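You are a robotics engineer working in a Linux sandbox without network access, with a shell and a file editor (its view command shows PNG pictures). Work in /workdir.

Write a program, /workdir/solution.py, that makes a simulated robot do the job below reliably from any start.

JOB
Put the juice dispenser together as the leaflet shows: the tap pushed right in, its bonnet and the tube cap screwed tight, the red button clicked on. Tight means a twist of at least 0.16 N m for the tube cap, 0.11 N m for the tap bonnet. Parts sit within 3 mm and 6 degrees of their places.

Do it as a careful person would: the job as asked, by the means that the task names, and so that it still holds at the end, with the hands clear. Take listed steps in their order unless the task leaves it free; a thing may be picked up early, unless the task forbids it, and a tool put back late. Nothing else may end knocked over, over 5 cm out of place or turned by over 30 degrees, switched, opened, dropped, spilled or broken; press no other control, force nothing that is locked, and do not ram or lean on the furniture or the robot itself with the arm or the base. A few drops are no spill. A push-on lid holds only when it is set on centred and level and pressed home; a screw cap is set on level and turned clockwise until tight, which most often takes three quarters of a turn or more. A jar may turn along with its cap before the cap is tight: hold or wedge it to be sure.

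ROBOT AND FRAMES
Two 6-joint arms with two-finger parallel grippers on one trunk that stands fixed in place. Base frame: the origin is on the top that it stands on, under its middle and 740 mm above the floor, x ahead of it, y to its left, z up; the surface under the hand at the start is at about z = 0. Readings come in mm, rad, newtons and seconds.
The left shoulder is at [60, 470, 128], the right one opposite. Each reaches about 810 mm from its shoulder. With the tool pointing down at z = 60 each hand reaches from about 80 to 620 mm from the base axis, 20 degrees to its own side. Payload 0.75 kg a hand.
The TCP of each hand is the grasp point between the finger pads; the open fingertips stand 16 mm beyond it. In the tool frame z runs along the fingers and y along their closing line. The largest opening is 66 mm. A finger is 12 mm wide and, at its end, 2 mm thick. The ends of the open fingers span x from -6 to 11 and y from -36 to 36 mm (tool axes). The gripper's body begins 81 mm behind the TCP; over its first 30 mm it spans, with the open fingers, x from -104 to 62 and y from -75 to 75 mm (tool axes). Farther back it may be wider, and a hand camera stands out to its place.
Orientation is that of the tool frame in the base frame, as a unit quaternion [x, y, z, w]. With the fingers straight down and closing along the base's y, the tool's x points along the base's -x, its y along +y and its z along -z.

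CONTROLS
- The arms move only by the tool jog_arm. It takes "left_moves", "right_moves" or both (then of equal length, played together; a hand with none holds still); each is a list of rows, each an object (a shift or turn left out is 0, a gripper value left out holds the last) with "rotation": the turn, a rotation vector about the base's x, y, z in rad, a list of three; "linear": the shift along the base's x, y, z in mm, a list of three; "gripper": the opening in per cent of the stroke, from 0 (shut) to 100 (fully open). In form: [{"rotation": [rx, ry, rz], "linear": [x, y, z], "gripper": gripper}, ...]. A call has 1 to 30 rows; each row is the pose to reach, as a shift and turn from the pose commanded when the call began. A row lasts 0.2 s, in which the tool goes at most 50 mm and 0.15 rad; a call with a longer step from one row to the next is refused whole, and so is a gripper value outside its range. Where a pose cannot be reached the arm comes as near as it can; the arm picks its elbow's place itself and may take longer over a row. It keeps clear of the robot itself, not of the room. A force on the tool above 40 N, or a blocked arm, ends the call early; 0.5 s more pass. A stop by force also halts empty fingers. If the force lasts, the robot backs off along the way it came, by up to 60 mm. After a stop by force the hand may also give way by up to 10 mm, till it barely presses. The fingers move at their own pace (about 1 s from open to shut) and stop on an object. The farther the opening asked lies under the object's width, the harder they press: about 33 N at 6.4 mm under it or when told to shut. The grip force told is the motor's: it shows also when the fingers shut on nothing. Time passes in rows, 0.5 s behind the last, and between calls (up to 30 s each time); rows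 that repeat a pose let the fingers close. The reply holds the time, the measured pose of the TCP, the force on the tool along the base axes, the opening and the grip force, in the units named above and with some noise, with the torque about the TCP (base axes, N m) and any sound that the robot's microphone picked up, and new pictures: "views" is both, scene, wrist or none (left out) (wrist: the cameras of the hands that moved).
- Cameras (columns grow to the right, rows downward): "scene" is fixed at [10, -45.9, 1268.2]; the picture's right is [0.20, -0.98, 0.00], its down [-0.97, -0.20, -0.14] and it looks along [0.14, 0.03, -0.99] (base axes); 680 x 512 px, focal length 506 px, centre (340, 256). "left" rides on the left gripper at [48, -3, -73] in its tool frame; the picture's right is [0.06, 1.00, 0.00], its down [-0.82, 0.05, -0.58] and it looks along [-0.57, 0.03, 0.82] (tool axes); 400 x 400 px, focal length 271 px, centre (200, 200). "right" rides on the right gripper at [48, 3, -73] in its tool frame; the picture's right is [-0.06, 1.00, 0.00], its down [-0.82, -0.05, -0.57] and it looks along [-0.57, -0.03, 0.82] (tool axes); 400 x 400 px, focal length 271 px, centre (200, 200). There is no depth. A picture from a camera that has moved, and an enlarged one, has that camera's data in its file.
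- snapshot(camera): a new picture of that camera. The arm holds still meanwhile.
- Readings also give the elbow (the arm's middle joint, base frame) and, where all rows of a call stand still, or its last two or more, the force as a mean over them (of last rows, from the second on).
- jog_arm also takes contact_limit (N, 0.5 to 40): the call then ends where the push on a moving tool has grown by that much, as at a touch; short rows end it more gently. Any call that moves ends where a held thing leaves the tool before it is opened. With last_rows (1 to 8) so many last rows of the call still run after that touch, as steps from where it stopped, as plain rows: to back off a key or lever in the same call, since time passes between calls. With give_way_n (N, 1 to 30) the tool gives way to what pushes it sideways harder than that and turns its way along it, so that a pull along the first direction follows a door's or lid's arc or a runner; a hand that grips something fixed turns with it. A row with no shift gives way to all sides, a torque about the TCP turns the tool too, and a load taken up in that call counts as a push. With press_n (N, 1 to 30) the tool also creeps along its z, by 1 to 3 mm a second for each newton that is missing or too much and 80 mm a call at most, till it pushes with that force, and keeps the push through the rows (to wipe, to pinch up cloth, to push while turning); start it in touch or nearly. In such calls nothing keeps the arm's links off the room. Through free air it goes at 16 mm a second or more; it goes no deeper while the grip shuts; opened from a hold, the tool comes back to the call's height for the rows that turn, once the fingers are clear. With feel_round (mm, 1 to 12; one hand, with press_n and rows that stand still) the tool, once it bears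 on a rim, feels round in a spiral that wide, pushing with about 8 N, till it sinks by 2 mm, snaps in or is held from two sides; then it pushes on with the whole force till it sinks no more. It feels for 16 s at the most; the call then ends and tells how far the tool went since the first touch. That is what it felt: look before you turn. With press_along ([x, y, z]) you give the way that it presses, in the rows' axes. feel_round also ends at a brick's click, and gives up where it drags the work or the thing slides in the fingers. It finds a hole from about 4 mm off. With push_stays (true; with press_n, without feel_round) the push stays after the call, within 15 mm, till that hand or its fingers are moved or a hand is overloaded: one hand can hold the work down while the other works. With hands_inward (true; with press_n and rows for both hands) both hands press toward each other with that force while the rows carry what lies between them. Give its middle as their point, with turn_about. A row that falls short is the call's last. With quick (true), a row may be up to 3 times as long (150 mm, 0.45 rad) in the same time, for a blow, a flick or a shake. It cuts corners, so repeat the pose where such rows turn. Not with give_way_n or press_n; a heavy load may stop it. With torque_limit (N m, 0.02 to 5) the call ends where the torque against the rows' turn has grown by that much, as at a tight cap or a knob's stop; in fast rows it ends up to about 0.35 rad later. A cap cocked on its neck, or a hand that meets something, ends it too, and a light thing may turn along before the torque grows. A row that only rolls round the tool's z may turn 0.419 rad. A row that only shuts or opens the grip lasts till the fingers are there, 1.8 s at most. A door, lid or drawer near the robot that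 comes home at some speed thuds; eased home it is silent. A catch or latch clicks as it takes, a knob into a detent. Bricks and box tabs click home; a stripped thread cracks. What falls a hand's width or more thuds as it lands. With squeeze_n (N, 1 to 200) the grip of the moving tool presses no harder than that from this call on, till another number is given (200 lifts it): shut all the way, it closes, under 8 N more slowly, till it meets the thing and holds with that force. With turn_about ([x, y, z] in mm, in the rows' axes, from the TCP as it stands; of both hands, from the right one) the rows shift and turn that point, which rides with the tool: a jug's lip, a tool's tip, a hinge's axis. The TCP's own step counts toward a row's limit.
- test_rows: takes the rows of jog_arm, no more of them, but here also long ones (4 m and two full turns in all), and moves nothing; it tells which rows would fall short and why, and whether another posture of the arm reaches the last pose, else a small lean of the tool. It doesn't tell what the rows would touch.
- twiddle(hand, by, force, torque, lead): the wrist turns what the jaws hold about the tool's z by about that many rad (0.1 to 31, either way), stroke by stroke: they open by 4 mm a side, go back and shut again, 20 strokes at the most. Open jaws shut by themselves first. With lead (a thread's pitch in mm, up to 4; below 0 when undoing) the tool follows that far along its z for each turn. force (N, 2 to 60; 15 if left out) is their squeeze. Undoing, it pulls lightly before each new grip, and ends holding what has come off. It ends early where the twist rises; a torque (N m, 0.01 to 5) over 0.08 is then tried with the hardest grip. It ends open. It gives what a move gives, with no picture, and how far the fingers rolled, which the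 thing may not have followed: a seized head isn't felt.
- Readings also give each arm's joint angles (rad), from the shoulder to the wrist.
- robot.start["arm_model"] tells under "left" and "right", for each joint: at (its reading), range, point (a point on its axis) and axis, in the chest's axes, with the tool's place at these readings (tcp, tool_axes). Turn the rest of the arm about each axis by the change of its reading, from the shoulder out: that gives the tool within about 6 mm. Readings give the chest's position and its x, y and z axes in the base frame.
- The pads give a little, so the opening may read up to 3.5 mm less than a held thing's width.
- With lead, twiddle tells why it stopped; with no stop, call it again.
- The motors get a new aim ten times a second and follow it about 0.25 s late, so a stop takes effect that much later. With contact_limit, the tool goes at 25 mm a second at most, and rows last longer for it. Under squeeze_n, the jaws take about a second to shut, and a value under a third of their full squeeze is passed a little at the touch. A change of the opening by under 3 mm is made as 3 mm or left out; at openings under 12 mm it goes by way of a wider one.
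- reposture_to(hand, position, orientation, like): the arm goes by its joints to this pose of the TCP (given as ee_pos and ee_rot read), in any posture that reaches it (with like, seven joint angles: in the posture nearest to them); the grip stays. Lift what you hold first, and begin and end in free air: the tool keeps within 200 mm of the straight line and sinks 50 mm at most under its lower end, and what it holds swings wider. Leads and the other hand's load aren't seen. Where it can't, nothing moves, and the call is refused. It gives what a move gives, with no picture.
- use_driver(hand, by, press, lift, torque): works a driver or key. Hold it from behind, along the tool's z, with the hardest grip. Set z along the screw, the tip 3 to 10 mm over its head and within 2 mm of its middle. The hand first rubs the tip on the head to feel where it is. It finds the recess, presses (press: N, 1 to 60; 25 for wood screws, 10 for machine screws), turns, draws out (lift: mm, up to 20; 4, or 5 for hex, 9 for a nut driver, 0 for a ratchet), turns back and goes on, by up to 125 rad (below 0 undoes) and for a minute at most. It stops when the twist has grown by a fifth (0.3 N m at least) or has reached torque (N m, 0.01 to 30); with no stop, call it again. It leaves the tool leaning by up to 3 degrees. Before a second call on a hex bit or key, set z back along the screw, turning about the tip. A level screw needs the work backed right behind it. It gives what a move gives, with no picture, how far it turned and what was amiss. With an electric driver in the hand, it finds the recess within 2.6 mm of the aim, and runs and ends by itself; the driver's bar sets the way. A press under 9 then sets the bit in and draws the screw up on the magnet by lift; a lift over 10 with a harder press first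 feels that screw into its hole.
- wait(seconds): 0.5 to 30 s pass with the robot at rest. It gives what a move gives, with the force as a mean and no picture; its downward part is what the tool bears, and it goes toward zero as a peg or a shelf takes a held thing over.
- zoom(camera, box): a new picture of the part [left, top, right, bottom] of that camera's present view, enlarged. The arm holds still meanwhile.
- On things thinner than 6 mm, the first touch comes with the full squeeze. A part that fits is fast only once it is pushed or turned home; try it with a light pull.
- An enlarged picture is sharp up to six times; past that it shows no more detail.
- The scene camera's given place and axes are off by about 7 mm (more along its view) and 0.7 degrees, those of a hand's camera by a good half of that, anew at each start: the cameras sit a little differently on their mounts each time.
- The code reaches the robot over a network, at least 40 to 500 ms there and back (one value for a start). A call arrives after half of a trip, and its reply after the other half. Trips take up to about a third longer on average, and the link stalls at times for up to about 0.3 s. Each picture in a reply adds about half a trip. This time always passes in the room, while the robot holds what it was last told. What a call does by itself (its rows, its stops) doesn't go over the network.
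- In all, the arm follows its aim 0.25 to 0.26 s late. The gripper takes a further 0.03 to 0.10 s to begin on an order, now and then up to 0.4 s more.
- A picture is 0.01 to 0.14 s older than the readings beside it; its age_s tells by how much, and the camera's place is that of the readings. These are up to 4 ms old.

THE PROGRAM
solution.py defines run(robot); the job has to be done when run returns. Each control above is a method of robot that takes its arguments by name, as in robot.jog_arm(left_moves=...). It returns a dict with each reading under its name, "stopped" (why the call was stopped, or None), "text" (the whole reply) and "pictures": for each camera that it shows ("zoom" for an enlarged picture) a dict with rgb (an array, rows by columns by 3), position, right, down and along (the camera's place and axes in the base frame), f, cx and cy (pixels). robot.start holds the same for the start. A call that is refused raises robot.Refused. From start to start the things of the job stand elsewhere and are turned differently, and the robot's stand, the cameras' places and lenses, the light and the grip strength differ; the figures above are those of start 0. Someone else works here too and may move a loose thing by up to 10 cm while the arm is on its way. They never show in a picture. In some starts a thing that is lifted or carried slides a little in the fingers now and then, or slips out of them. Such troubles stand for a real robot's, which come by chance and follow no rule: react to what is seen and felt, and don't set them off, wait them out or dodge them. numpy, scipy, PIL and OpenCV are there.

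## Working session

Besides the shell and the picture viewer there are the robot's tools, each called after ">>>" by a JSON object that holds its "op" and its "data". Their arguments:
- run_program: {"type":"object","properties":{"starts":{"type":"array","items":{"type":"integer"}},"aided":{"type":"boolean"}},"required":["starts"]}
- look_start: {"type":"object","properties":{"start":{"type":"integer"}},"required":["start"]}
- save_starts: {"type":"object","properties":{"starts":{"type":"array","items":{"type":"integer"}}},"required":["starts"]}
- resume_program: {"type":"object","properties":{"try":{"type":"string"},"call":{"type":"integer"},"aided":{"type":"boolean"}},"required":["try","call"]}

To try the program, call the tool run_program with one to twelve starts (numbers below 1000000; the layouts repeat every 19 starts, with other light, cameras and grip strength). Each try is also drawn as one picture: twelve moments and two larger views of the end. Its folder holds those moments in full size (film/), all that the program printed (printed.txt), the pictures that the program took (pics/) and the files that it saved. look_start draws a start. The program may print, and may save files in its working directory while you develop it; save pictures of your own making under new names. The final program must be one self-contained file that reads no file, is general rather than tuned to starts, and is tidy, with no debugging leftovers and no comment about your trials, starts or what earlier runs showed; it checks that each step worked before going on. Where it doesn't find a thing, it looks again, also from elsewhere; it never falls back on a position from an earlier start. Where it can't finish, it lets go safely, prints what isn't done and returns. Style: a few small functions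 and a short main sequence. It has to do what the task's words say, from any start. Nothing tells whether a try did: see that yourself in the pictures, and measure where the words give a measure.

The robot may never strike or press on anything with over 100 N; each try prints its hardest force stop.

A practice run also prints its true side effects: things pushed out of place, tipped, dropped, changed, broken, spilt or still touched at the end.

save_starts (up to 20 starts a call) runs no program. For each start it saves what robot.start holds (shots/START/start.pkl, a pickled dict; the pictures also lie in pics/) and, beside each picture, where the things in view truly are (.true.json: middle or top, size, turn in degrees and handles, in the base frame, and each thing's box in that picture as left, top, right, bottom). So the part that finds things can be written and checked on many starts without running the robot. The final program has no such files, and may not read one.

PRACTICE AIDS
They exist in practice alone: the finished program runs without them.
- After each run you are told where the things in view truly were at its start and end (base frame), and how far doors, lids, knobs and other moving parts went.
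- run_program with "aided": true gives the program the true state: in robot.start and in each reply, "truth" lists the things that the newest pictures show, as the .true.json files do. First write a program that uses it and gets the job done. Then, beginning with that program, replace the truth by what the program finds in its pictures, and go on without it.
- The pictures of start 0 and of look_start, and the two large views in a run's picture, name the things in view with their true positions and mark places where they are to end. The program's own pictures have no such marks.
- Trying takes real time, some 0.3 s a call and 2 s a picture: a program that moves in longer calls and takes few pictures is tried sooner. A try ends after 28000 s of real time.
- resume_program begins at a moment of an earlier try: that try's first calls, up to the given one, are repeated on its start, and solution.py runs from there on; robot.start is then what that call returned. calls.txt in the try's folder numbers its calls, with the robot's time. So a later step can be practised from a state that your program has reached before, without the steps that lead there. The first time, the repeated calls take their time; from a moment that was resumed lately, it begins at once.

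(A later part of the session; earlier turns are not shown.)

View /workdir/pics/lay0.png

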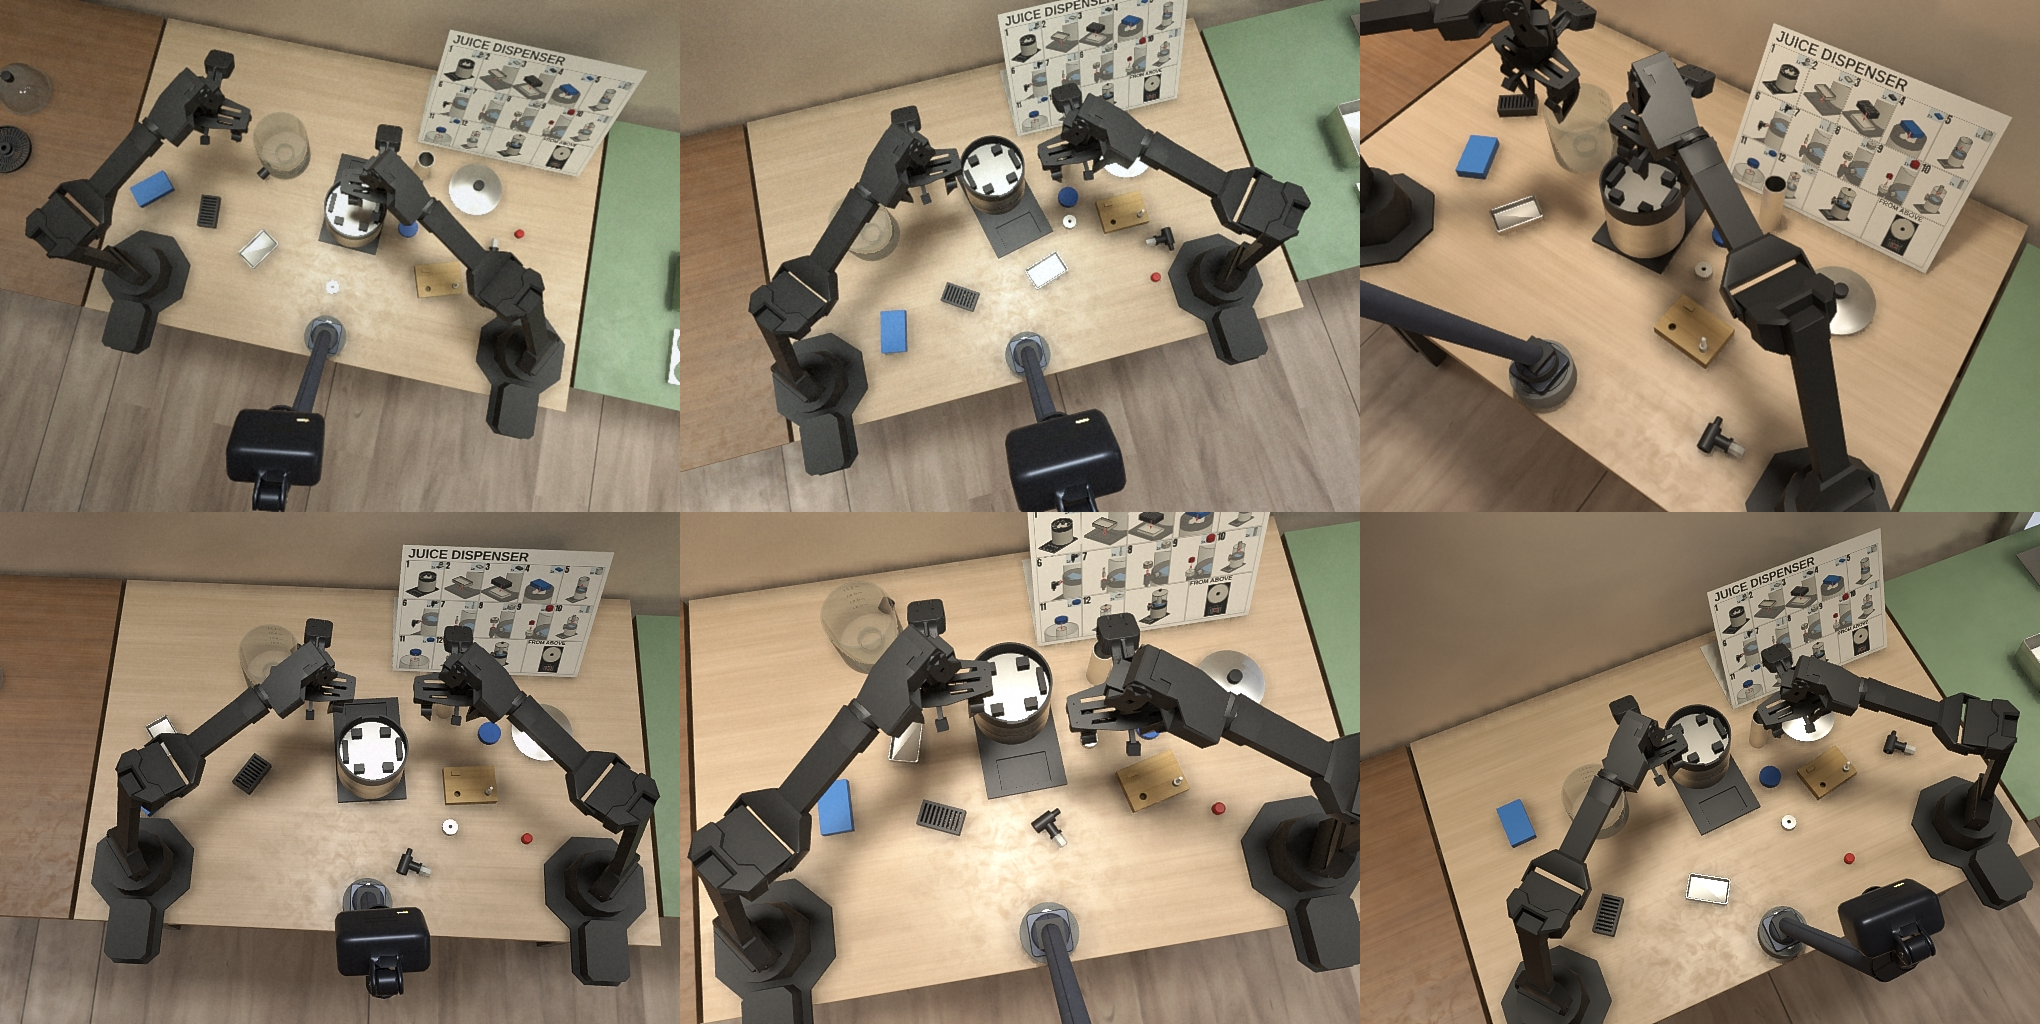

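View /workdir/pics/lay6.png

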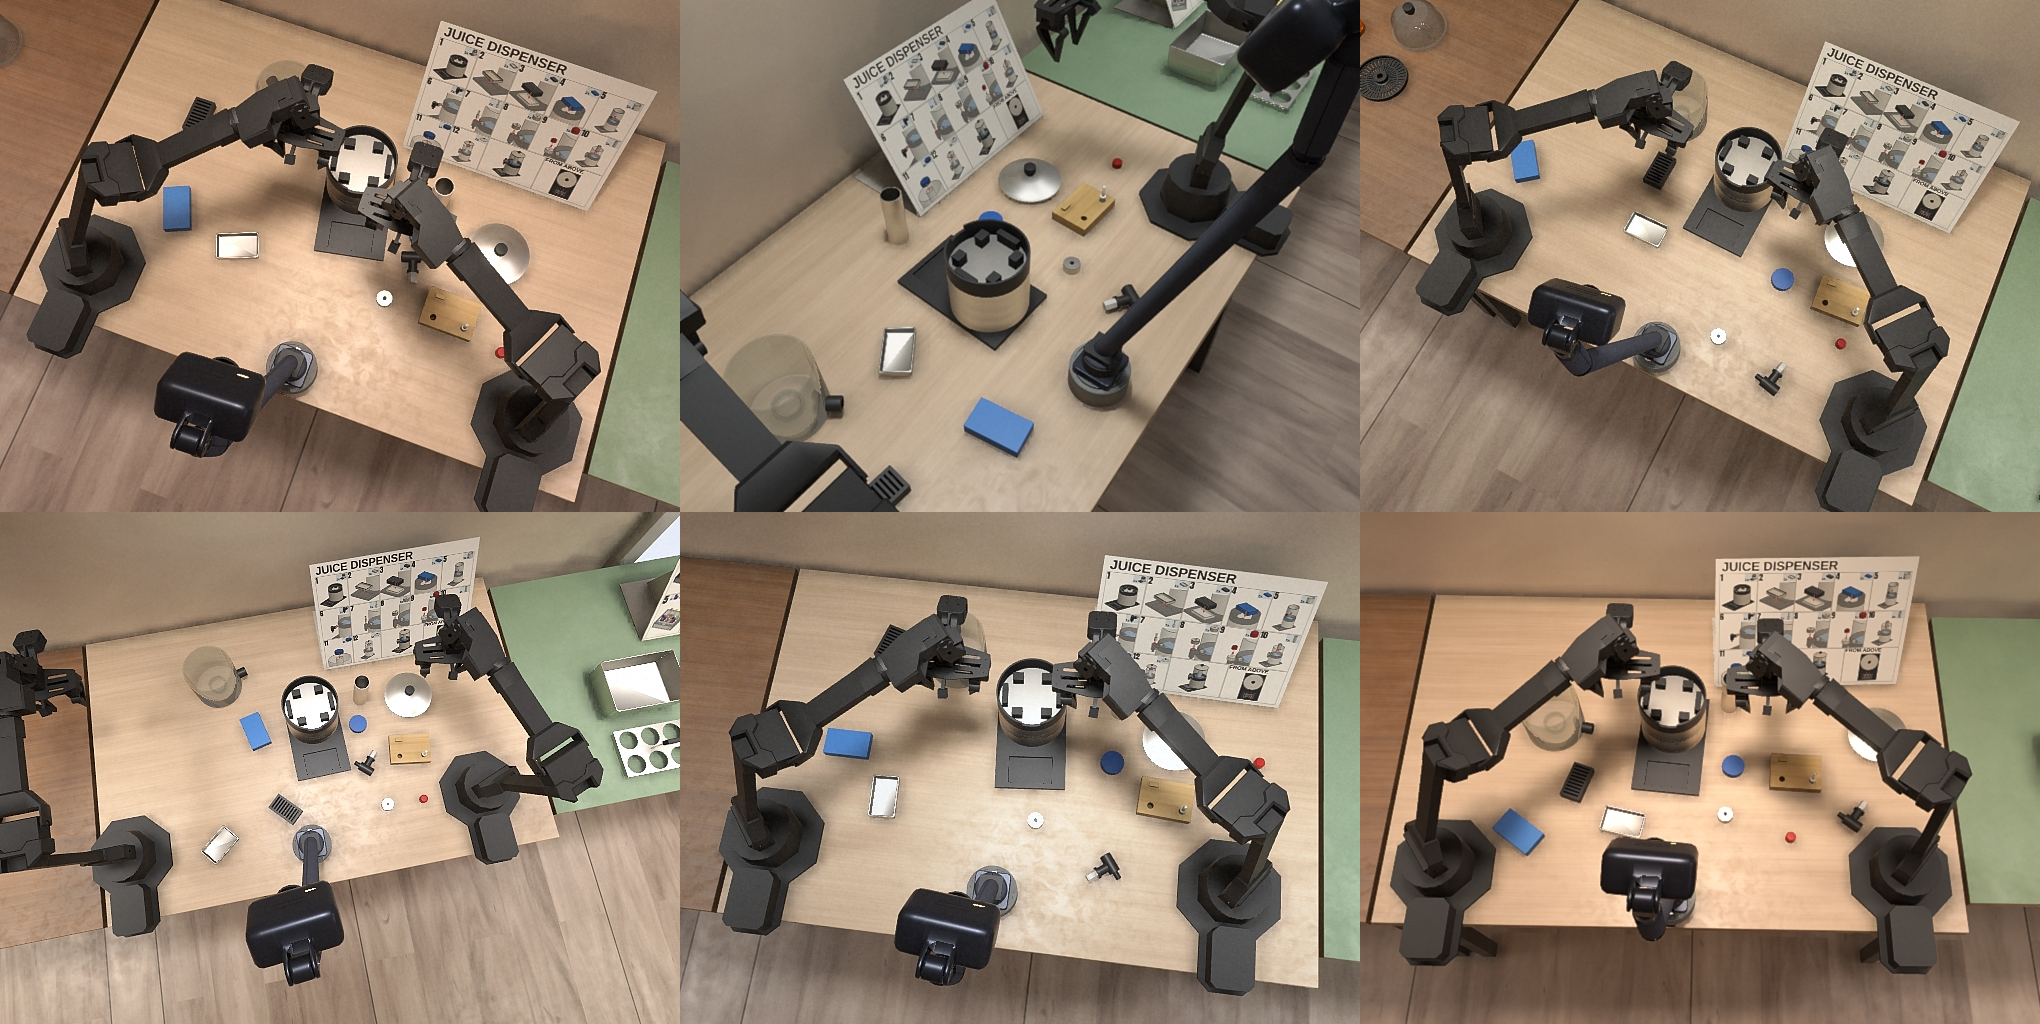

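View /workdir/pics/lay12.png

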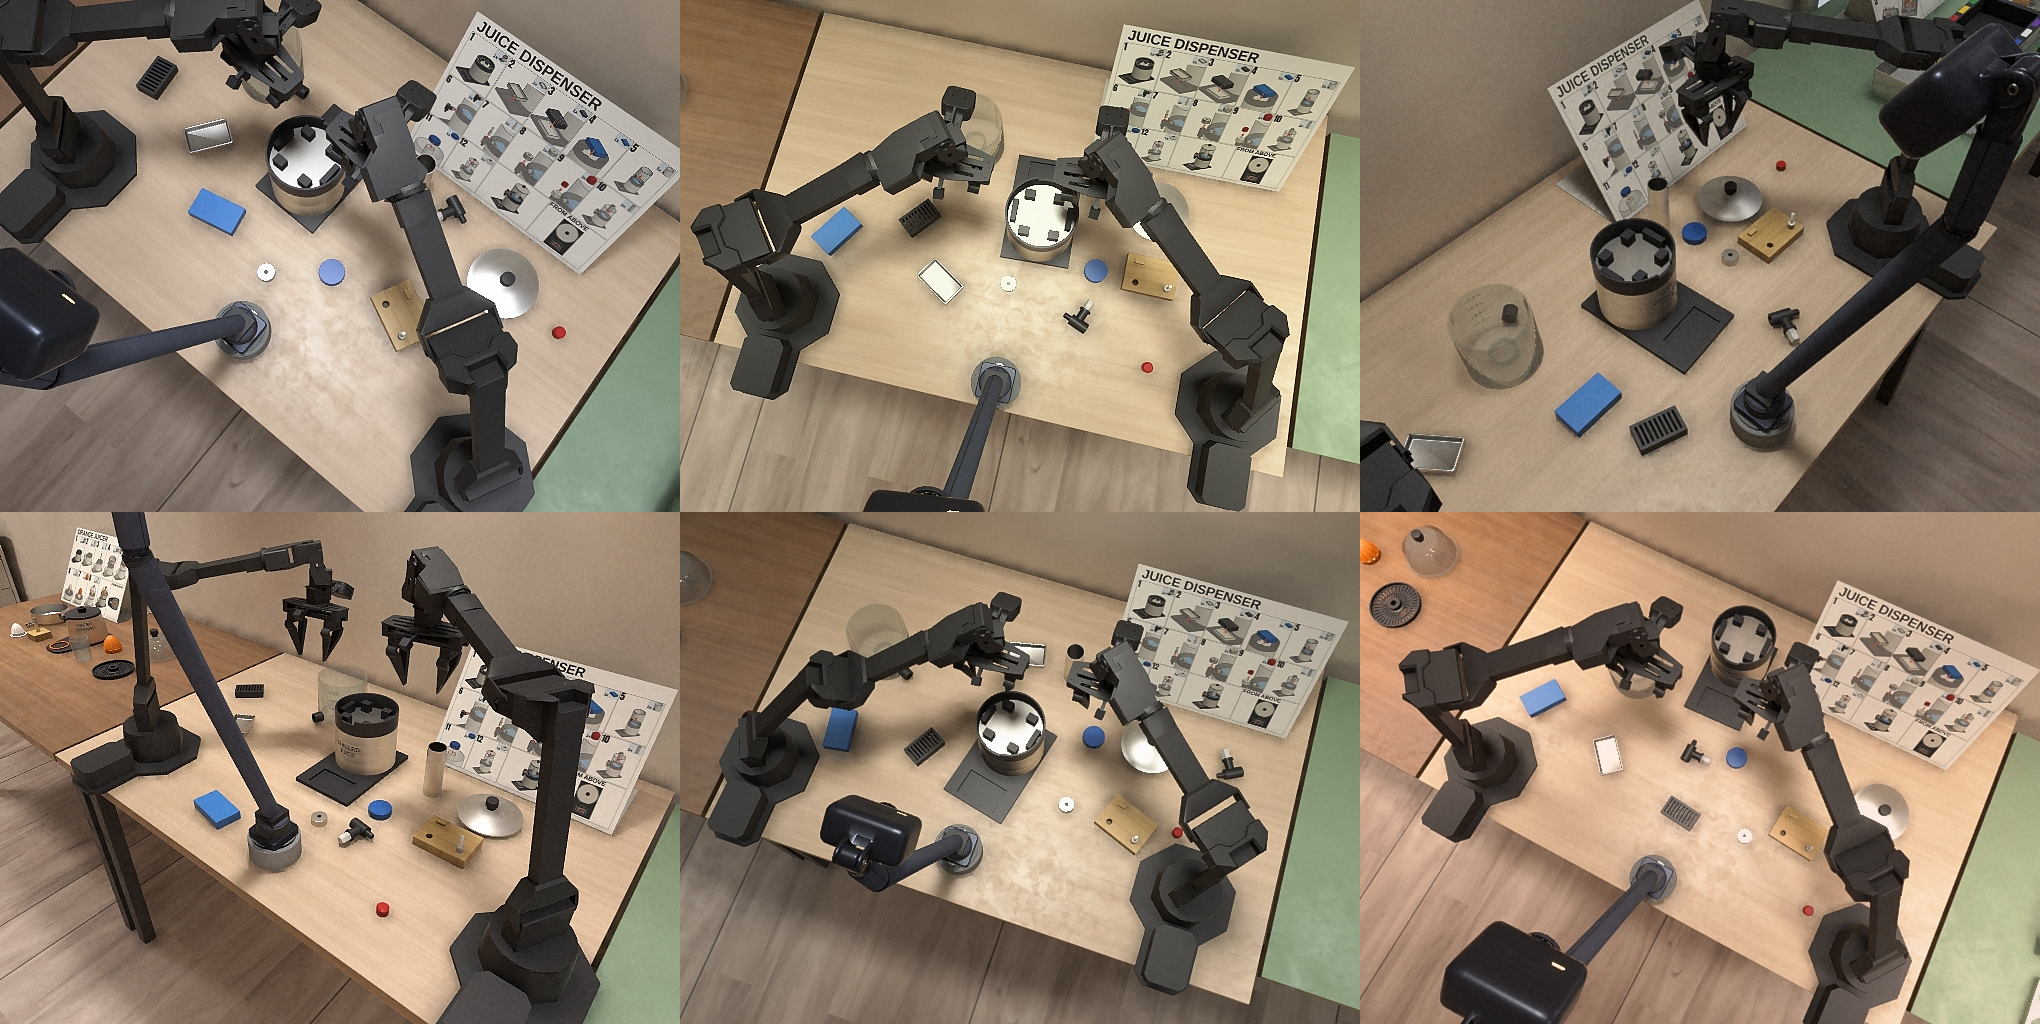

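```bash
cd /workdir; cat > tool_a.py <<'EOF'
import pickle,numpy as np
from scipy.spatial.transform import Rotation as R
np.set_printoptions(precision=3,suppress=True,linewidth=200)
for s in range(19):
    d=pickle.load(open(f'shots/{s}/start.pkl','rb'))
    p=d['pictures']
    print(s,'chest',d['chest position'],d['chest axes'][0],'L',d['left_ee_pos'],'R',d['right_ee_pos'],d['arm_model']['left']['point'][1],d['arm_model']['right']['point'][1])
    print('    scene',p['scene']['position'],p['scene']['along'],p['scene']['f'],p['scene']['rgb'].shape)
    for h in ['left','right']:
        Rt=R.from_quat(d[h+'_ee_rot']).as_matrix()
        c=p[h]
        print('    ',h,Rt.T@(c['position']-np.array(d[h+'_ee_pos'])),Rt.T@c['right'],Rt.T@c['along'],c['f'],c['rgb'].shape,d[h+'_finger_gap'])
print(d.keys())
EOF
python3 tool_a.py; pip list 2>/dev/null; which gcc g++ cc
```

```text
0 chest [0.0, -0.0, 128.0] [1.0, 0.0004, 0.0] L [364.0, 293.5, 263.2] R [284.2, -47.0, 261.2] [60.0, 470.0, 0.0] [60.0, -470.0, 0.0]
    scene [  10.   -45.9 1268.2] [ 0.141  0.029 -0.99 ] 505.9 (512, 680, 3)
     left [ 48.691  -2.709 -73.637] [0.061 0.998 0.   ] [-0.574  0.034  0.818] 271.0 (400, 400, 3) 66.1
     right [ 48.166   2.071 -72.451] [-0.058  0.998 -0.   ] [-0.573 -0.033  0.819] 271.0 (400, 400, 3) 66.1
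1 chest [0.1, -0.0, 128.1] [1.0, 0.0, 0.0] L [336.3, 103.2, 260.3] R [308.0, -172.6, 261.1] [60.0, 470.0, 0.0] [60.0, -470.0, 0.0]
    scene [ -32.8    8.7 1171.8] [ 0.21  -0.053 -0.976] 505.1 (512, 680, 3)
     left [ 48.461  -2.652 -73.465] [0.061 0.998 0.001] [-0.574  0.034  0.818] 271.0 (400, 400, 3) 65.9
     right [ 48.209   2.174 -72.157] [-0.062  0.998 -0.001] [-0.573 -0.034  0.818] 271.0 (400, 400, 3) 65.9
2 chest [-0.1, -0.1, 128.1] [1.0, 0.0004, 0.0] L [293.2, 197.1, 262.2] R [284.0, -52.1, 260.8] [60.0, 470.0, 0.0] [60.0, -470.0, 0.0]
    scene [-179.6 -409.3  972.3] [ 0.44   0.303 -0.845] 633.0 (512, 680, 3)
     left [ 48.333  -2.709 -73.658] [ 0.059  0.998 -0.001] [-0.574  0.034  0.818] 271.0 (400, 400, 3) 65.9
     right [ 48.464   1.932 -72.152] [-0.061  0.998 -0.001] [-0.573 -0.034  0.819] 271.0 (400, 400, 3) 65.9
3 chest [-0.1, 0.0, 127.9] [1.0, 0.0004, 0.0] L [329.5, 125.0, 261.7] R [327.5, -130.1, 262.0] [60.0, 470.0, 0.0] [60.0, -470.0, 0.0]
    scene [-168.7   41.5 1468.2] [ 0.293  0.014 -0.956] 703.4 (512, 680, 3)
     left [ 48.416  -3.057 -73.467] [ 0.062  0.998 -0.001] [-0.573  0.036  0.819] 271.0 (400, 400, 3) 66.1
     right [ 48.365   1.922 -72.042] [-0.058  0.998 -0.001] [-0.574 -0.033  0.818] 271.0 (400, 400, 3) 66.1
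4 chest [0.0, 0.1, 128.0] [1.0, 0.0, 0.0] L [336.7, 104.9, 260.1] R [257.2, -129.6, 301.6] [60.0, 470.0, 0.0] [60.0, -470.0, 0.0]
    scene [  28.9   50.9 1108.7] [ 0.253 -0.043 -0.966] 623.0 (512, 680, 3)
     left [ 48.773  -2.704 -73.748] [ 0.06   0.998 -0.   ] [-0.573  0.035  0.819] 271.0 (400, 400, 3) 66.0
     right [ 48.419   2.123 -72.04 ] [-0.061  0.998  0.001] [-0.573 -0.036  0.819] 271.0 (400, 400, 3) 66.0
5 chest [-0.2, -0.0, 127.9] [1.0, 0.0, 0.0] L [324.8, 136.2, 260.8] R [317.2, -155.0, 262.1] [60.0, 470.0, 0.0] [60.0, -470.0, 0.0]
    scene [-191.8  257.6 1474.3] [ 0.367 -0.162 -0.916] 703.4 (512, 680, 3)
     left [ 48.673  -2.608 -73.457] [0.058 0.998 0.001] [-0.575  0.032  0.818] 271.0 (400, 400, 3) 65.9
     right [ 48.709   2.112 -72.035] [-0.061  0.998  0.002] [-0.575 -0.037  0.817] 271.0 (400, 400, 3) 65.9
6 chest [0.0, 0.0, 128.0] [1.0, 0.0004, 0.0] L [339.6, 93.4, 260.8] R [255.3, -132.8, 301.5] [60.0, 470.0, 0.0] [60.0, -470.0, 0.0]
    scene [-118.6 -140.2 1430.8] [ 0.255  0.092 -0.963] 703.4 (512, 680, 3)
     left [ 48.617  -3.005 -73.457] [0.062 0.998 0.001] [-0.574  0.035  0.818] 271.0 (400, 400, 3) 66.0
     right [ 48.468   1.719 -72.339] [-0.058  0.998  0.001] [-0.574 -0.035  0.818] 271.0 (400, 400, 3) 66.0
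7 chest [0.1, 0.1, 128.0] [1.0, 0.0004, 0.0] L [299.9, 469.5, 319.0] R [327.3, -366.4, 323.5] [60.0, 470.0, 0.0] [60.0, -470.0, 0.0]
    scene [-219.2  526.9  974.8] [ 0.39  -0.523 -0.758] 656.0 (512, 680, 3)
     left [ 48.689  -2.256 -73.426] [0.059 0.998 0.002] [-0.574  0.033  0.818] 271.0 (400, 400, 3) 66.0
     right [ 48.212   1.722 -71.948] [-0.059  0.998  0.001] [-0.575 -0.034  0.818] 271.0 (400, 400, 3) 66.0
8 chest [0.0, -0.0, 128.2] [1.0, 0.0, 0.0] L [315.6, 158.3, 261.0] R [314.4, -160.2, 260.7] [60.0, 470.0, 0.0] [60.0, -470.0, 0.0]
    scene [-254.3 -209.4 1478.4] [ 0.305  0.151 -0.94 ] 703.4 (512, 680, 3)
     left [ 48.928  -2.559 -73.756] [0.057 0.998 0.001] [-0.574  0.032  0.818] 271.0 (400, 400, 3) 66.1
     right [ 48.311   2.072 -72.355] [-0.062  0.998  0.   ] [-0.573 -0.036  0.818] 271.0 (400, 400, 3) 66.1
9 chest [0.1, 0.1, 128.1] [1.0, 0.0, 0.0] L [395.5, 471.1, 257.0] R [314.7, -366.7, 262.9] [60.0, 470.0, 0.0] [60.0, -470.0, 0.0]
    scene [ -61.6  -55.1 1191. ] [ 0.217 -0.044 -0.975] 447.4 (512, 680, 3)
     left [ 48.679  -2.7   -73.642] [0.059 0.998 0.001] [-0.574  0.033  0.818] 271.0 (400, 400, 3) 66.0
     right [ 48.411   2.115 -72.248] [-0.061  0.998 -0.002] [-0.574 -0.033  0.818] 271.0 (400, 400, 3) 66.0
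10 chest [0.0, 0.0, 127.9] [1.0, 0.0, 0.0] L [334.7, 111.2, 260.6] R [318.1, -152.7, 283.2] [60.0, 470.0, 0.0] [60.0, -470.0, 0.0]
    scene [-166.4  -92.2 1445.2] [ 0.292  0.033 -0.956] 703.4 (512, 680, 3)
     left [ 48.919  -2.66  -73.457] [0.058 0.998 0.001] [-0.573  0.033  0.819] 271.0 (400, 400, 3) 66.0
     right [ 48.861   1.978 -72.252] [-0.062  0.998  0.002] [-0.574 -0.037  0.818] 271.0 (400, 400, 3) 66.0
11 chest [0.1, -0.1, 128.0] [1.0, 0.0, 0.0] L [338.4, 99.0, 260.0] R [305.3, -176.2, 261.6] [60.0, 470.0, 0.0] [60.0, -470.0, 0.0]
    scene [-325.7  -47.2 1432.3] [ 0.387  0.006 -0.922] 703.4 (512, 680, 3)
     left [ 48.722  -2.554 -73.757] [ 0.059  0.998 -0.001] [-0.573  0.035  0.819] 271.0 (400, 400, 3) 65.9
     right [ 48.456   2.308 -72.243] [-0.062  0.998  0.002] [-0.573 -0.037  0.819] 271.0 (400, 400, 3) 65.9
12 chest [-0.1, -0.1, 127.8] [1.0, 0.0004, 0.0] L [303.1, 180.9, 262.0] R [284.6, -48.4, 261.4] [60.0, 470.0, 0.0] [60.0, -470.0, 0.0]
    scene [ -31.5 -238.7 1148.2] [ 0.218  0.176 -0.96 ] 629.9 (512, 680, 3)
     left [ 48.428  -2.803 -73.857] [ 0.061  0.998 -0.   ] [-0.574  0.036  0.818] 271.0 (400, 400, 3) 65.9
     right [ 48.22    1.976 -72.145] [-0.061  0.998 -0.   ] [-0.574 -0.035  0.818] 271.0 (400, 400, 3) 65.9
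13 chest [0.1, 0.1, 128.1] [1.0, 0.0, 0.0] L [320.5, 147.3, 261.6] R [337.4, -101.0, 262.1] [60.0, 470.0, 0.0] [60.0, -470.0, 0.0]
    scene [  31.   -42.1 1172.6] [ 0.201  0.044 -0.979] 548.1 (512, 680, 3)
     left [ 48.517  -3.056 -73.566] [0.06  0.998 0.   ] [-0.574  0.035  0.818] 271.0 (400, 400, 3) 66.0
     right [ 48.307   2.023 -71.848] [-0.061  0.998  0.   ] [-0.575 -0.035  0.818] 271.0 (400, 400, 3) 66.0
14 chest [0.1, -0.1, 128.0] [1.0, 0.0, 0.0] L [395.9, 469.2, 256.9] R [324.4, -263.8, 261.7] [60.0, 470.0, 0.0] [60.0, -470.0, 0.0]
    scene [-236.3  432.   971.8] [ 0.429 -0.48  -0.765] 662.2 (512, 680, 3)
     left [ 48.883  -2.452 -73.532] [ 0.059  0.998 -0.   ] [-0.575  0.034  0.817] 271.0 (400, 400, 3) 65.9
     right [ 48.417   1.967 -72.342] [-0.061  0.998  0.001] [-0.574 -0.035  0.818] 271.0 (400, 400, 3) 65.9
15 chest [0.0, -0.1, 128.0] [1.0, 0.0004, 0.0] L [311.9, 164.0, 261.1] R [256.3, -131.6, 305.4] [60.0, 470.0, 0.0] [60.0, -470.0, 0.0]
    scene [-485.2 -553.2  724.7] [ 0.638  0.522 -0.566] 527.6 (512, 680, 3)
     left [ 48.371  -3.007 -73.465] [ 0.06   0.998 -0.001] [-0.575  0.035  0.817] 271.0 (400, 400, 3) 66.0
     right [ 48.208   2.319 -72.153] [-0.059  0.998 -0.002] [-0.574 -0.033  0.818] 271.0 (400, 400, 3) 66.0
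16 chest [0.1, -0.0, 127.9] [1.0, 0.0004, 0.0] L [287.8, 20.8, 263.6] R [286.9, -206.4, 287.8] [60.0, 470.0, 0.0] [60.0, -470.0, 0.0]
    scene [-242.7 -224.7 1482.7] [ 0.282  0.098 -0.954] 703.4 (512, 680, 3)
     left [ 48.636  -2.7   -73.514] [0.06  0.998 0.001] [-0.575  0.034  0.817] 271.0 (400, 400, 3) 66.0
     right [ 48.47    1.771 -72.035] [-0.058  0.998  0.   ] [-0.574 -0.034  0.818] 271.0 (400, 400, 3) 66.0
17 chest [0.0, -0.0, 128.0] [1.0, 0.0004, 0.0] L [313.7, 161.1, 262.3] R [344.4, -78.6, 261.5] [60.0, 470.0, 0.0] [60.0, -470.0, 0.0]
    scene [  24.4  -98.6 1144.9] [ 0.214  0.112 -0.97 ] 496.4 (512, 680, 3)
     left [ 48.828  -2.901 -73.84 ] [ 0.058  0.998 -0.001] [-0.572  0.034  0.819] 271.0 (400, 400, 3) 66.1
     right [ 48.311   1.983 -71.854] [-0.062  0.998  0.   ] [-0.573 -0.035  0.819] 271.0 (400, 400, 3) 66.1
18 chest [0.0, -0.1, 128.0] [1.0, 0.0004, 0.0] L [284.1, 47.0, 260.4] R [307.5, -172.3, 261.3] [60.0, 470.0, 0.0] [60.0, -470.0, 0.0]
    scene [  47.  -214.7 1167.5] [ 0.166  0.137 -0.977] 527.5 (512, 680, 3)
     left [ 48.829  -2.764 -73.453] [0.061 0.998 0.001] [-0.573  0.035  0.819] 271.0 (400, 400, 3) 65.9
     right [ 48.309   2.02  -72.048] [-0.059  0.998  0.001] [-0.574 -0.035  0.818] 271.0 (400, 400, 3) 65.9
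dict_keys(['stopped', 'text', 'time_s', 'left_ee_pos', 'left_ee_rot', 'left_contact_force', 'left_moment', 'left_finger_gap', 'left_gripper_force', 'left_joint angles', 'left_elbow', 'right_ee_pos', 'right_ee_rot', 'right_contact_force', 'right_moment', 'right_finger_gap', 'right_gripper_force', 'right_joint angles', 'right_elbow', 'chest position', 'chest axes', 'pictures', 'arm_model'])which: no gcc in (/usr/local/sbin:/usr/local/bin:/usr/sbin:/usr/bin:/sbin:/bin)
which: no g++ in (/usr/local/sbin:/usr/local/bin:/usr/sbin:/usr/bin:/sbin:/bin)
which: no cc in (/usr/local/sbin:/usr/local/bin:/usr/sbin:/usr/bin:/sbin:/bin)
```

```bash
cd /workdir; python3 -c "
import numpy,scipy,cv2,PIL;print(numpy.__version__,scipy.__version__,cv2.__version__,PIL.__version__)
import pkgutil;print([m.name for m in pkgutil.iter_modules() if 'site-packages' in str(m.module_finder)])"
mkdir -p dev; cat > dev/kin.py <<'EOF'
import numpy as np
from scipy.spatial.transform import Rotation as Rot
def rx(a): c,s=np.cos(a),np.sin(a); return np.array([[1,0,0],[0,c,-s],[0,s,c]])
def ry(a): c,s=np.cos(a),np.sin(a); return np.array([[c,0,s],[0,1,0],[-s,0,c]])
def rz(a): c,s=np.cos(a),np.sin(a); return np.array([[c,-s,0],[s,c,0],[0,0,1]])
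SIDE={'left':1,'right':-1}
def fk(h,q):
    s=-SIDE[h]
    p=np.array([60,470.*SIDE[h],128]); R=rz(s*q[0])@ry(q[1])
    e=p+R@[59.55,0,300]; R=R@ry(q[3])
    w=e+R@[0,0,300]; R=R@rz(s*q[4])@ry(q[5])@rz(s*q[6])
    return w+R@[0,0,199.7],R,e,w
if __name__=='__main__':
    import pickle
    np.set_printoptions(precision=3,suppress=True,linewidth=200)
    for s in range(19):
        d=pickle.load(open(f'shots/{s}/start.pkl','rb'))
        for h in SIDE:
            m=d['arm_model'][h]
            p,R,e,w=fk(h,m['at'])
            print(s,h,p-np.array(m['tcp'])-[0,0,128],p-d[h+'_ee_pos'],Rot.from_matrix(R.T@np.array(m['tool_axes']).T).as_rotvec(),e-d[h+'_elbow'])
EOF
python3 dev/kin.py | head -20
cat > solution.py <<'EOF'
import sys,os
import numpy as np
from scipy.spatial.transform import Rotation as Rot
def run(robot):
    print(os.getcwd(), sys.path, os.listdir('.'))
    try:
        sys.path.insert(0,'/workdir/dev'); import kin; print('import ok')
    except Exception as e: print('import fail',e)
    n=10
    r=robot.jog_arm(left_moves=[{'linear':[0,200*(i+1)/n,100*(i+1)/n]} for i in range(n)],right_moves=[{'linear':[0,-350*(i+1)/n,100*(i+1)/n]} for i in range(n)],views='scene')
    print(r['text']); print(r.keys())
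    r=robot.wait(seconds=1); print(r['text'])
    r=robot.test_rows(left_moves=[{'linear':[600,0,0]}]); print(r)
    r=robot.jog_arm(left_moves=[{'gripper':0}],views='wrist'); print(r['text'])
    r=robot.jog_arm(left_moves=[{'gripper':50}],views='wrist'); print(r['text'])
    r=robot.jog_arm(left_moves=[{'gripper':100}],views='wrist'); print(r['text'])
    c=robot.start['pictures']['scene']
    for th in robot.start['truth']:
        d=np.array(th['centre'])-c['position']
        z=d@c['along']; u=c['cx']+c['f']*(d@c['right'])/z; v=c['cy']+c['f']*(d@c['down'])/z
        w=max(57,0.65*max(th['size'])*c['f']/z*1.33)
        r=robot.zoom(camera='scene',box=[int(u-w),int(v-w*.753),int(u+w),int(v+w*.753)])
        print(th['name'],r['text'])
EOF
```

```text
2.3.5 1.16.1 4.12.0 12.3.0
['OpenGL', 'PIL', 'absl', 'etils', 'fsspec', 'glfw', 'importlib_resources', 'mujoco', 'numpy', 'scipy', 'typing_extensions', 'zipp']
0 left [-0.126 -0.032  0.061] [ 0.174 -0.132  0.061] [ 0.    -0.001 -0.001] [ 0.333 -0.289 -0.224]
0 right [-0.111 -0.01   0.024] [-0.111 -0.11   0.124] [ 0.    -0.001  0.001] [-0.325  0.212 -0.183]
1 left [-0.074 -0.044 -0.016] [ 0.026 -0.044 -0.016] [ 0.    -0.001 -0.001] [-0.129  0.234 -0.576]
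1 right [-0.105  0.085 -0.008] [-0.105  0.085 -0.108] [ 0.    -0.001  0.001] [-0.138  0.018  0.467]
2 left [-0.074 -0.004 -0.005] [ 0.126 -0.204 -0.005] [ 0.    -0.001 -0.001] [-0.183 -0.043 -0.029]
2 right [-0.032 -0.017 -0.032] [-0.132 -0.117  0.068] [-0.    -0.001  0.001] [0.305 0.239 0.196]
3 left [-0.114 -0.002  0.01 ] [ 0.086 -0.402 -0.19 ] [ 0.    -0.001 -0.001] [-0.135  0.475 -0.033]
3 right [-0.102 -0.027  0.005] [-0.102 -0.127 -0.095] [-0.    -0.001  0.001] [-0.401 -0.474 -0.144]
4 left [-0.134 -0.034  0.039] [-0.234 -0.034  0.239] [-0.    -0.001 -0.001] [-0.337 -0.1    0.203]
4 right [-0.087  0.05   0.057] [ 0.013 -0.05  -0.043] [ 0.    -0.001  0.001] [-0.229 -0.576 -0.323]
5 left [-0.095  0.009 -0.036] [0.005 0.009 0.164] [ 0.    -0.001 -0.001] [-0.075  0.303  0.465]
5 right [-0.15   0.015  0.035] [-0.35   0.015 -0.265] [-0.    -0.001  0.001] [-0.232 -0.383  0.205]
6 left [-0.099  0.055  0.016] [ 0.101 -0.245 -0.184] [ 0.    -0.001 -0.001] [-0.018 -0.364 -0.373]
6 right [-0.049 -0.032  0.031] [-0.249 -0.332  0.031] [-0.    -0.001  0.001] [-0.17  -0.046  0.348]
7 left [-0.045  0.03  -0.026] [ 0.155  0.03  -0.026] [-0.    -0.001 -0.001] [-0.165  0.023 -0.452]
7 right [-0.128 -0.013 -0.025] [-0.028 -0.213 -0.125] [ 0.    -0.001  0.001] [ 0.419  0.251 -0.166]
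8 left [-0.076  0.018  0.023] [-0.176  0.018  0.123] [ 0.    -0.001 -0.001] [-0.03  -0.474  0.294]
8 right [-0.11   0.016 -0.052] [-0.11   0.216 -0.052] [-0.    -0.001  0.001] [-0.249 -0.405 -0.143]
9 left [-0.031  0.081 -0.023] [ 0.069 -0.019 -0.023] [ 0.    -0.001 -0.001] [-0.141  0.263  0.132]
9 right [-0.055  0.019 -0.027] [-0.055  0.219 -0.127] [-0.    -0.001  0.001] [0.061 0.398 0.169]
```

>>> {"op": "run_program", "data": {"starts": [14], "aided": true}}

```text
start 14: the program crashed; ended at 18 s after 20 calls; force stops 0; side effects: none; picture: runs/003_start14/film.png
truly, at the start (base frame, mm): dispenser stand middle [269.0, -43.0, 74.0], turned -85.0 degrees; drip pan middle [344.0, 381.0, 8.0], turned -143.0 degrees; drip grid middle [107.0, 125.0, 11.0], turned 68.0 degrees; cooling block middle [223.0, 166.0, 11.0], turned 90.0 degrees; juice tank middle [410.0, 187.0, 60.0], turned 43.0 degrees; tap body middle [68.0, -171.0, 12.0], turned 151.0 degrees; valve plunger middle [201.0, -357.0, 35.0], turned -92.0 degrees; ice tube middle [409.0, -200.0, 60.0], turned -179.0 degrees; tank lid middle [351.0, -351.0, 24.0], turned -2.0 degrees; tap bonnet middle [249.0, -226.0, 8.0], turned -167.0 degrees; tap button middle [331.0, -503.0, 8.0], turned 84.0 degrees; tube cap middle [341.0, -228.0, 8.0], turned -107.0 degrees; tap holder middle [223.0, -323.0, 14.0], turned -92.0 degrees; leaflet middle [568.0, -354.0, 133.0], turned -89.0 degrees
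truly, at the end (base frame, mm): dispenser stand middle [269.0, -43.0, 74.0], turned -85.0 degrees; drip pan middle [344.0, 381.0, 8.0], turned -143.0 degrees; drip grid middle [107.0, 125.0, 11.0], turned 68.0 degrees; cooling block middle [223.0, 166.0, 11.0], turned 90.0 degrees; juice tank middle [410.0, 187.0, 60.0], turned 43.0 degrees; tap body middle [68.0, -171.0, 12.0], turned 151.0 degrees; valve plunger middle [201.0, -357.0, 35.0], turned -92.0 degrees; ice tube middle [409.0, -200.0, 60.0], turned -179.0 degrees; tank lid middle [351.0, -351.0, 24.0], turned -2.0 degrees; tap bonnet middle [249.0, -226.0, 8.0], turned -167.0 degrees; tap button middle [331.0, -503.0, 8.0], turned 84.0 degrees; tube cap middle [341.0, -228.0, 8.0], turned -107.0 degrees; dust cover middle [410.0, 860.0, 44.0], turned -90.0 degrees; pulp strainer middle [245.0, 860.0, 8.0], turned -90.0 degrees; leaflet middle [568.0, -354.0, 133.0], turned -89.0 degrees
ipper_force: 0.0
right_joint angles: [-0.496, -0.089, 0.0, 1.215, -0.002, 2.028, -0.497]
right_elbow: [88.9, -485.9, 432.0]
left joints allow a turn about the tool's z of: [2.443, -3.491]
chest position: [0.1, -0.1, 128.0]
chest axes: [[1.0, 0.0, 0.0], [0.0, 1.0, 0.0], [0.0, 0.0, 1.0]]
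time_s: 10.5
left_ee_pos: [397.0, 670.1, 356.3]
left_ee_rot: [-0.002, 1.0, -0.003, -0.008]
left_contact_force: [-1.8, -0.9, -0.1]
left_mean force: [-0.88, -0.61, 0.11]
left_moment: [-0.06, 0.08, -0.02]
left_finger_gap: 65.9
left_gripper_force: 0.0
left_joint angles: [-0.534, 0.274, 0.0, 0.752, -0.003, 2.133, -0.534]
left_elbow: [179.0, 540.8, 400.9]
right_ee_pos: [324.5, -613.4, 361.5]
right_ee_rot: [0.0, 1.0, 0.003, -0.005]
right_contact_force: [-4.9, 2.0, -5.9]
right_mean force: [-4.37, 2.78, -6.25]
right_moment: [-0.15, -0.14, -0.06]
right_finger_gap: 65.9
right_gripper_force: 0.1
right_joint angles: [-0.496, -0.089, 0.0, 1.215, -0.002, 2.028, -0.497]
right_elbow: [88.9, -485.9, 432.0]
left joints allow a turn about the tool's z of: [2.443, -3.491]
chest position: [0.1, -0.1, 128.0]
chest axes: [[1.0, 0.0, 0.0], [0.0, 1.0, 0.0], [0.0, 0.0, 1.0]]
dispenser stand 2.84 times; it has an f, cx and cy of its own
drip pan 5.95 times; it has an f, cx and cy of its own
drip grid 5.96 times; it has an f, cx and cy of its own
cooling block 5.95 times; it has an f, cx and cy of its own
juice tank 4.23 times; it has an f, cx and cy of its own
tap body 5.95 times; it has an f, cx and cy of its own
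valve plunger 5.95 times; it has an f, cx and cy of its own
ice tube 5.95 times; it has an f, cx and cy of its own
tank lid 5.95 times; it has an f, cx and cy of its own
tap bonnet 5.95 times; it has an f, cx and cy of its own
tap button 5.95 times; it has an f, cx and cy of its own
tube cap 5.95 times; it has an f, cx and cy of its own
tap holder 5.95 times; it has an f, cx and cy of its own
Traceback (most recent call last):
  File "solution.py", line 22, in run
    r=robot.zoom(camera='scene',box=[int(u-w),int(v-w*.753),int(u+w),int(v+w*.753)])
Refused: -30 is not a number from 0 to 512
```

```bash
cd /workdir; head -120 runs/003_start14/printed.txt | cut -c1-700; cat runs/003_start14/calls.txt | cut -c1-200; ls runs/003_start14 runs/003_start14/pics
cat > dev/sheet.py <<'EOF'
import sys
from PIL import Image, ImageDraw
def sheet(files,out,cols=3,scale=1.0,label=True):
    ims=[Image.open(f).convert('RGB') for f in files]
    w=max(i.width for i in ims); h=max(i.height for i in ims)
    w2,h2=int(w*scale),int(h*scale)
    rows=(len(ims)+cols-1)//cols
    W=Image.new('RGB',(w2*cols,h2*rows))
    for k,(im,f) in enumerate(zip(ims,files)):
        im=im.resize((int(im.width*scale),int(im.height*scale)),Image.LANCZOS)
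        if label: ImageDraw.Draw(im).text((3,3),f.split('/')[-1][:-4],fill=(255,0,255))
        W.paste(im,(w2*(k%cols),h2*(k//cols)))
    W.save(out)
if __name__=='__main__':
    sheet(sys.argv[4:],sys.argv[1],int(sys.argv[2]),float(sys.argv[3]))
EOF
```

```text
import ok
time_s: 2.8
left_ee_pos: [396.9, 668.9, 356.0]
left_ee_rot: [0.0, 1.0, -0.004, -0.008]
left_contact_force: [-7.2, -3.9, -7.5]
left_moment: [0.01, -0.13, -0.02]
left_finger_gap: 65.9
left_gripper_force: 0.0
left_joint angles: [-0.532, 0.272, 0.0, 0.757, -0.002, 2.131, -0.534]
left_elbow: [178.9, 540.1, 401.1]
right_ee_pos: [324.4, -613.4, 361.0]
right_ee_rot: [0.0, 1.0, 0.002, -0.006]
right_contact_force: [-5.1, 1.8, -6.6]
right_moment: [-0.11, -0.09, -0.04]
right_finger_gap: 65.9
right_gripper_force: 0.0
right_joint angles: [-0.496, -0.089, 0.0, 1.216, -0.002, 2.028, -0.497]
right_elbow: [89.2, -485.1, 431.9]
left joints allow a turn about the tool's z of: [2.443, -3.491]
right joints allow a turn about the tool's z of: [3.491, -2.443]
chest position: [0.1, -0.1, 128.0]
chest axes: [[1.0, 0.0, 0.0], [0.0, 1.0, 0.0], [0.0, 0.0, 1.0]]
dict_keys(['stopped', 'text', 'time_s', 'left_ee_pos', 'left_ee_rot', 'left_contact_force', 'left_moment', 'left_finger_gap', 'left_gripper_force', 'left_joint angles', 'left_elbow', 'right_ee_pos', 'right_ee_rot', 'right_contact_force', 'right_moment', 'right_finger_gap', 'right_gripper_force', 'right_joint angles', 'right_elbow', "left joints allow a turn about the tool's z of", "right joints allow a turn about the tool's z of", 'chest position', 'chest axes', 'truth', 'pictures'])
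time_s: 4.9
left_ee_pos: [397.1, 669.0, 356.4]
left_ee_rot: [0.0, 1.0, -0.004, -0.008]
left_contact_force: [-7.3, -4.4, -7.6]
left_mean force: [-7.28, -4.55, -7.41]
left_moment: [0.08, -0.11, -0.03]
left_finger_gap: 65.9
left_gripper_force: 0.0
left_joint angles: [-0.532, 0.274, 0.0, 0.752, -0.002, 2.135, -0.534]
left_elbow: [178.9, 540.1, 401.1]
right_ee_pos: [324.5, -613.4, 361.5]
right_ee_rot: [0.0, 1.0, 0.003, -0.005]
right_contact_force: [-4.6, 2.9, -6.4]
right_mean force: [-4.62, 2.84, -6.31]
right_moment: [-0.12, -0.12, 0.02]
right_finger_gap: 65.9
right_gripper_force: 0.1
right_joint angles: [-0.496, -0.089, 0.0, 1.215, -0.002, 2.028, -0.497]
right_elbow: [88.9, -485.9, 432.0]
chest position: [0.1, -0.1, 128.0]
chest axes: [[1.0, 0.0, 0.0], [0.0, 1.0, 0.0], [0.0, 0.0, 1.0]]
{'stopped': None, 'text': 'left hand would fall short: row 1 (row 1: joint 5 at its end (1 is at the shoulder); short by 576.0 mm and 0.0 rad; no clear posture reaches the last pose from here)', 'left hand would fall short': 'row 1 (row 1: joint 5 at its end (1 is at the shoulder); short by 576.0 mm and 0.0 rad; no clear posture reaches the last pose from here)', 'truth': [{'name': 'dispenser stand', 'centre': [269.0, -43.0, 74.0], 'size': [148.0, 236.0, 147.0], 'yaw': -85.0, 'tilt': 0, 'foot_top_z': [0.0, 147.0]}, {'name': 'drip pan', 'centre': [344.0, 381.0, 8.0], 'size': [90.0, 56.0, 16.0], 'yaw': -143.0, 'tilt': 0, 'foot_top_z': [0.0, 16.0]}, {'name': 'drip grid', 'centre': [107.0, 125.0
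time_s: 7.2
left_ee_pos: [397.4, 669.4, 356.4]
left_ee_rot: [0.0, 1.0, -0.004, -0.007]
left_contact_force: [-0.3, -0.4, 0.9]
left_mean force: [-0.69, -0.57, 0.01]
left_moment: [-0.03, 0.1, 0.01]
left_finger_gap: 0.0
left_gripper_force: 23.9
left_joint angles: [-0.534, 0.274, 0.0, 0.752, 0.0, 2.133, -0.534]
left_elbow: [179.0, 540.8, 400.9]
right_ee_pos: [324.5, -613.4, 361.5]
right_ee_rot: [0.0, 1.0, 0.003, -0.005]
right_contact_force: [-3.5, 2.5, -6.3]
right_mean force: [-4.67, 2.8, -6.26]
right_moment: [-0.17, -0.16, -0.08]
right_finger_gap: 65.9
right_gripper_force: 0.0
right_joint angles: [-0.496, -0.089, 0.0, 1.215, -0.002, 2.028, -0.497]
right_elbow: [88.9, -485.9, 432.0]
left joints allow a turn about the tool's z of: [2.443, -3.491]
chest position: [0.1, -0.1, 128.0]
chest axes: [[1.0, 0.0, 0.0], [0.0, 1.0, 0.0], [0.0, 0.0, 1.0]]
time_s: 8.9
left_ee_pos: [397.2, 669.8, 356.3]
left_ee_rot: [-0.001, 1.0, -0.003, -0.007]
left_contact_force: [-0.1, -0.9, 0.6]
left_mean force: [-0.13, -0.27, 0.57]
left_moment: [-0.08, 0.07, 0.01]
left_finger_gap: 33.1
left_gripper_force: 0.0
left_joint angles: [-0.534, 0.274, 0.0, 0.752, -0.002, 2.133, -0.534]
left_elbow: [179.0, 540.8, 400.9]
right_ee_pos: [324.5, -613.4, 361.5]
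right_ee_rot: [0.0, 1.0, 0.003, -0.005]
right_contact_force: [-3.7, 2.8, -6.0]
right_mean force: [-4.49, 2.44, -6.46]
right_moment: [-0.1, -0.13, -0.04]
right_finger_gap: 65.9
right_gripper_force: 0.0
right_joint angles: [-0.496, -0.089, 0.0, 1.215, -0.002, 2.028, -0.497]
right_elbow: [88.9, -485.9, 432.0]
left joints allow a turn about the tool's z of: [2.443, -3.491]
chest position: [0.1, -0.1, 128.0]
chest axes: [[1.0, 0.0, 0.0], [0.0, 1.0, 0.0], [0.0, 0.0, 1.0]]
time_s: 10.5
left_ee_pos: [397.0, 670.1, 356.3]
left_ee_rot: [-0.002, 1.0, -0.003, -0.008]
left_contact_force: [-1.8, -0.9, -0.1]
left_mean force: [-0.88, -0.61, 0.11]
left_moment: [-0.06, 0.08, -0.02]
left_finger_gap: 65.9
left_gripper_force: 0.0
left_joint angles: [-0.534, 0.274, 0.0, 0.752, -0.003, 2.133, -0.534]
left_elbow: [179.0, 540.8, 400.9]
right_ee_pos: [324.5, -613.4, 361.5]
right_ee_rot: [0.0, 1.0, 0.003, -0.005]
right_contact_force: [-4.9, 2.0, -5.9]
right_mean force: [-4.37, 2.78, -6.25]
right_moment: [-0.15, -0.14, -0.06]
right_finger_gap: 65.9
right_gripper_force: 0.1
right_joint angles: [-0.496, -0.089, 0.0, 1.215, -0.002, 2.028, -0.497]
right_elbow: [88.9, -485.9, 432.0]
left joints allow a turn about the tool's z of: [2.443, -3.491]
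chest position: [0.1, -0.1, 128.0]
chest axes: [[1.0, 0.0, 0.0], [0.0, 1.0, 0.0], [0.0, 0.0, 1.0]]
dispenser stand 2.84 times; it has an f, cx and cy of its own
drip pan 5.95 times; it has an f, cx and cy of its own
drip grid 5.96 times; it has an f, cx and cy of its own
cooling block 5.95 times; it has an f, cx and cy of its own
juice tank 4.23 times; it has an f, cx and cy of its own
tap body 5.95 times; it has an f, cx and cy of its own
valve plunger 5.95 times; it has an f, cx and cy of its own
ice tube 5.95 times; it has an f, cx and cy of its own
1 2.8 s jog_arm
2 4.9 s wait
3 5.3 s test_rows
4 7.2 s jog_arm
5 8.9 s jog_arm
6 10.5 s jog_arm
7 11.1 s zoom
8 11.7 s zoom
9 12.2 s zoom
10 12.7 s zoom
11 13.3 s zoom
12 13.9 s zoom
13 14.4 s zoom
14 15.0 s zoom
15 15.6 s zoom
16 16.1 s zoom
17 16.6 s zoom
18 17.2 s zoom
19 17.7 s zoom
runs/003_start14:
calls.txt
film
film.png
pics
printed.txt
solution.py

runs/003_start14/pics:
000_left.json
000_left.png
000_right.json
000_right.png
000_scene.json
000_scene.png
001_scene.json
001_scene.png
004_left.json
004_left.png
005_left.json
005_left.png
007_left.json
007_left.png
008_zoom.json
008_zoom.png
009_zoom.json
009_zoom.png
010_zoom.json
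010_zoom.png
011_zoom.json
011_zoom.png
012_zoom.json
012_zoom.png
013_zoom.json
013_zoom.png
015_zoom.json
015_zoom.png
016_zoom.json
016_zoom.png
017_zoom.json
017_zoom.png
018_zoom.json
018_zoom.png
019_zoom.json
019_zoom.png
020_zoom.json
020_zoom.png
021_zoom.json
021_zoom.png
```

```bash
cd /workdir; d=runs/003_start14/pics; python3 dev/sheet.py pics/a.png 3 1 $d/008_zoom.png $d/009_zoom.png $d/010_zoom.png $d/011_zoom.png $d/012_zoom.png $d/013_zoom.png;  python3 dev/sheet.py pics/b.png 3 1 $d/016_zoom.png $d/017_zoom.png $d/018_zoom.png $d/019_zoom.png $d/020_zoom.png $d/021_zoom.png; python3 dev/sheet.py pics/c.png 3 1 $d/004_left.png $d/005_left.png $d/007_left.png
```

```text
(no output)
```

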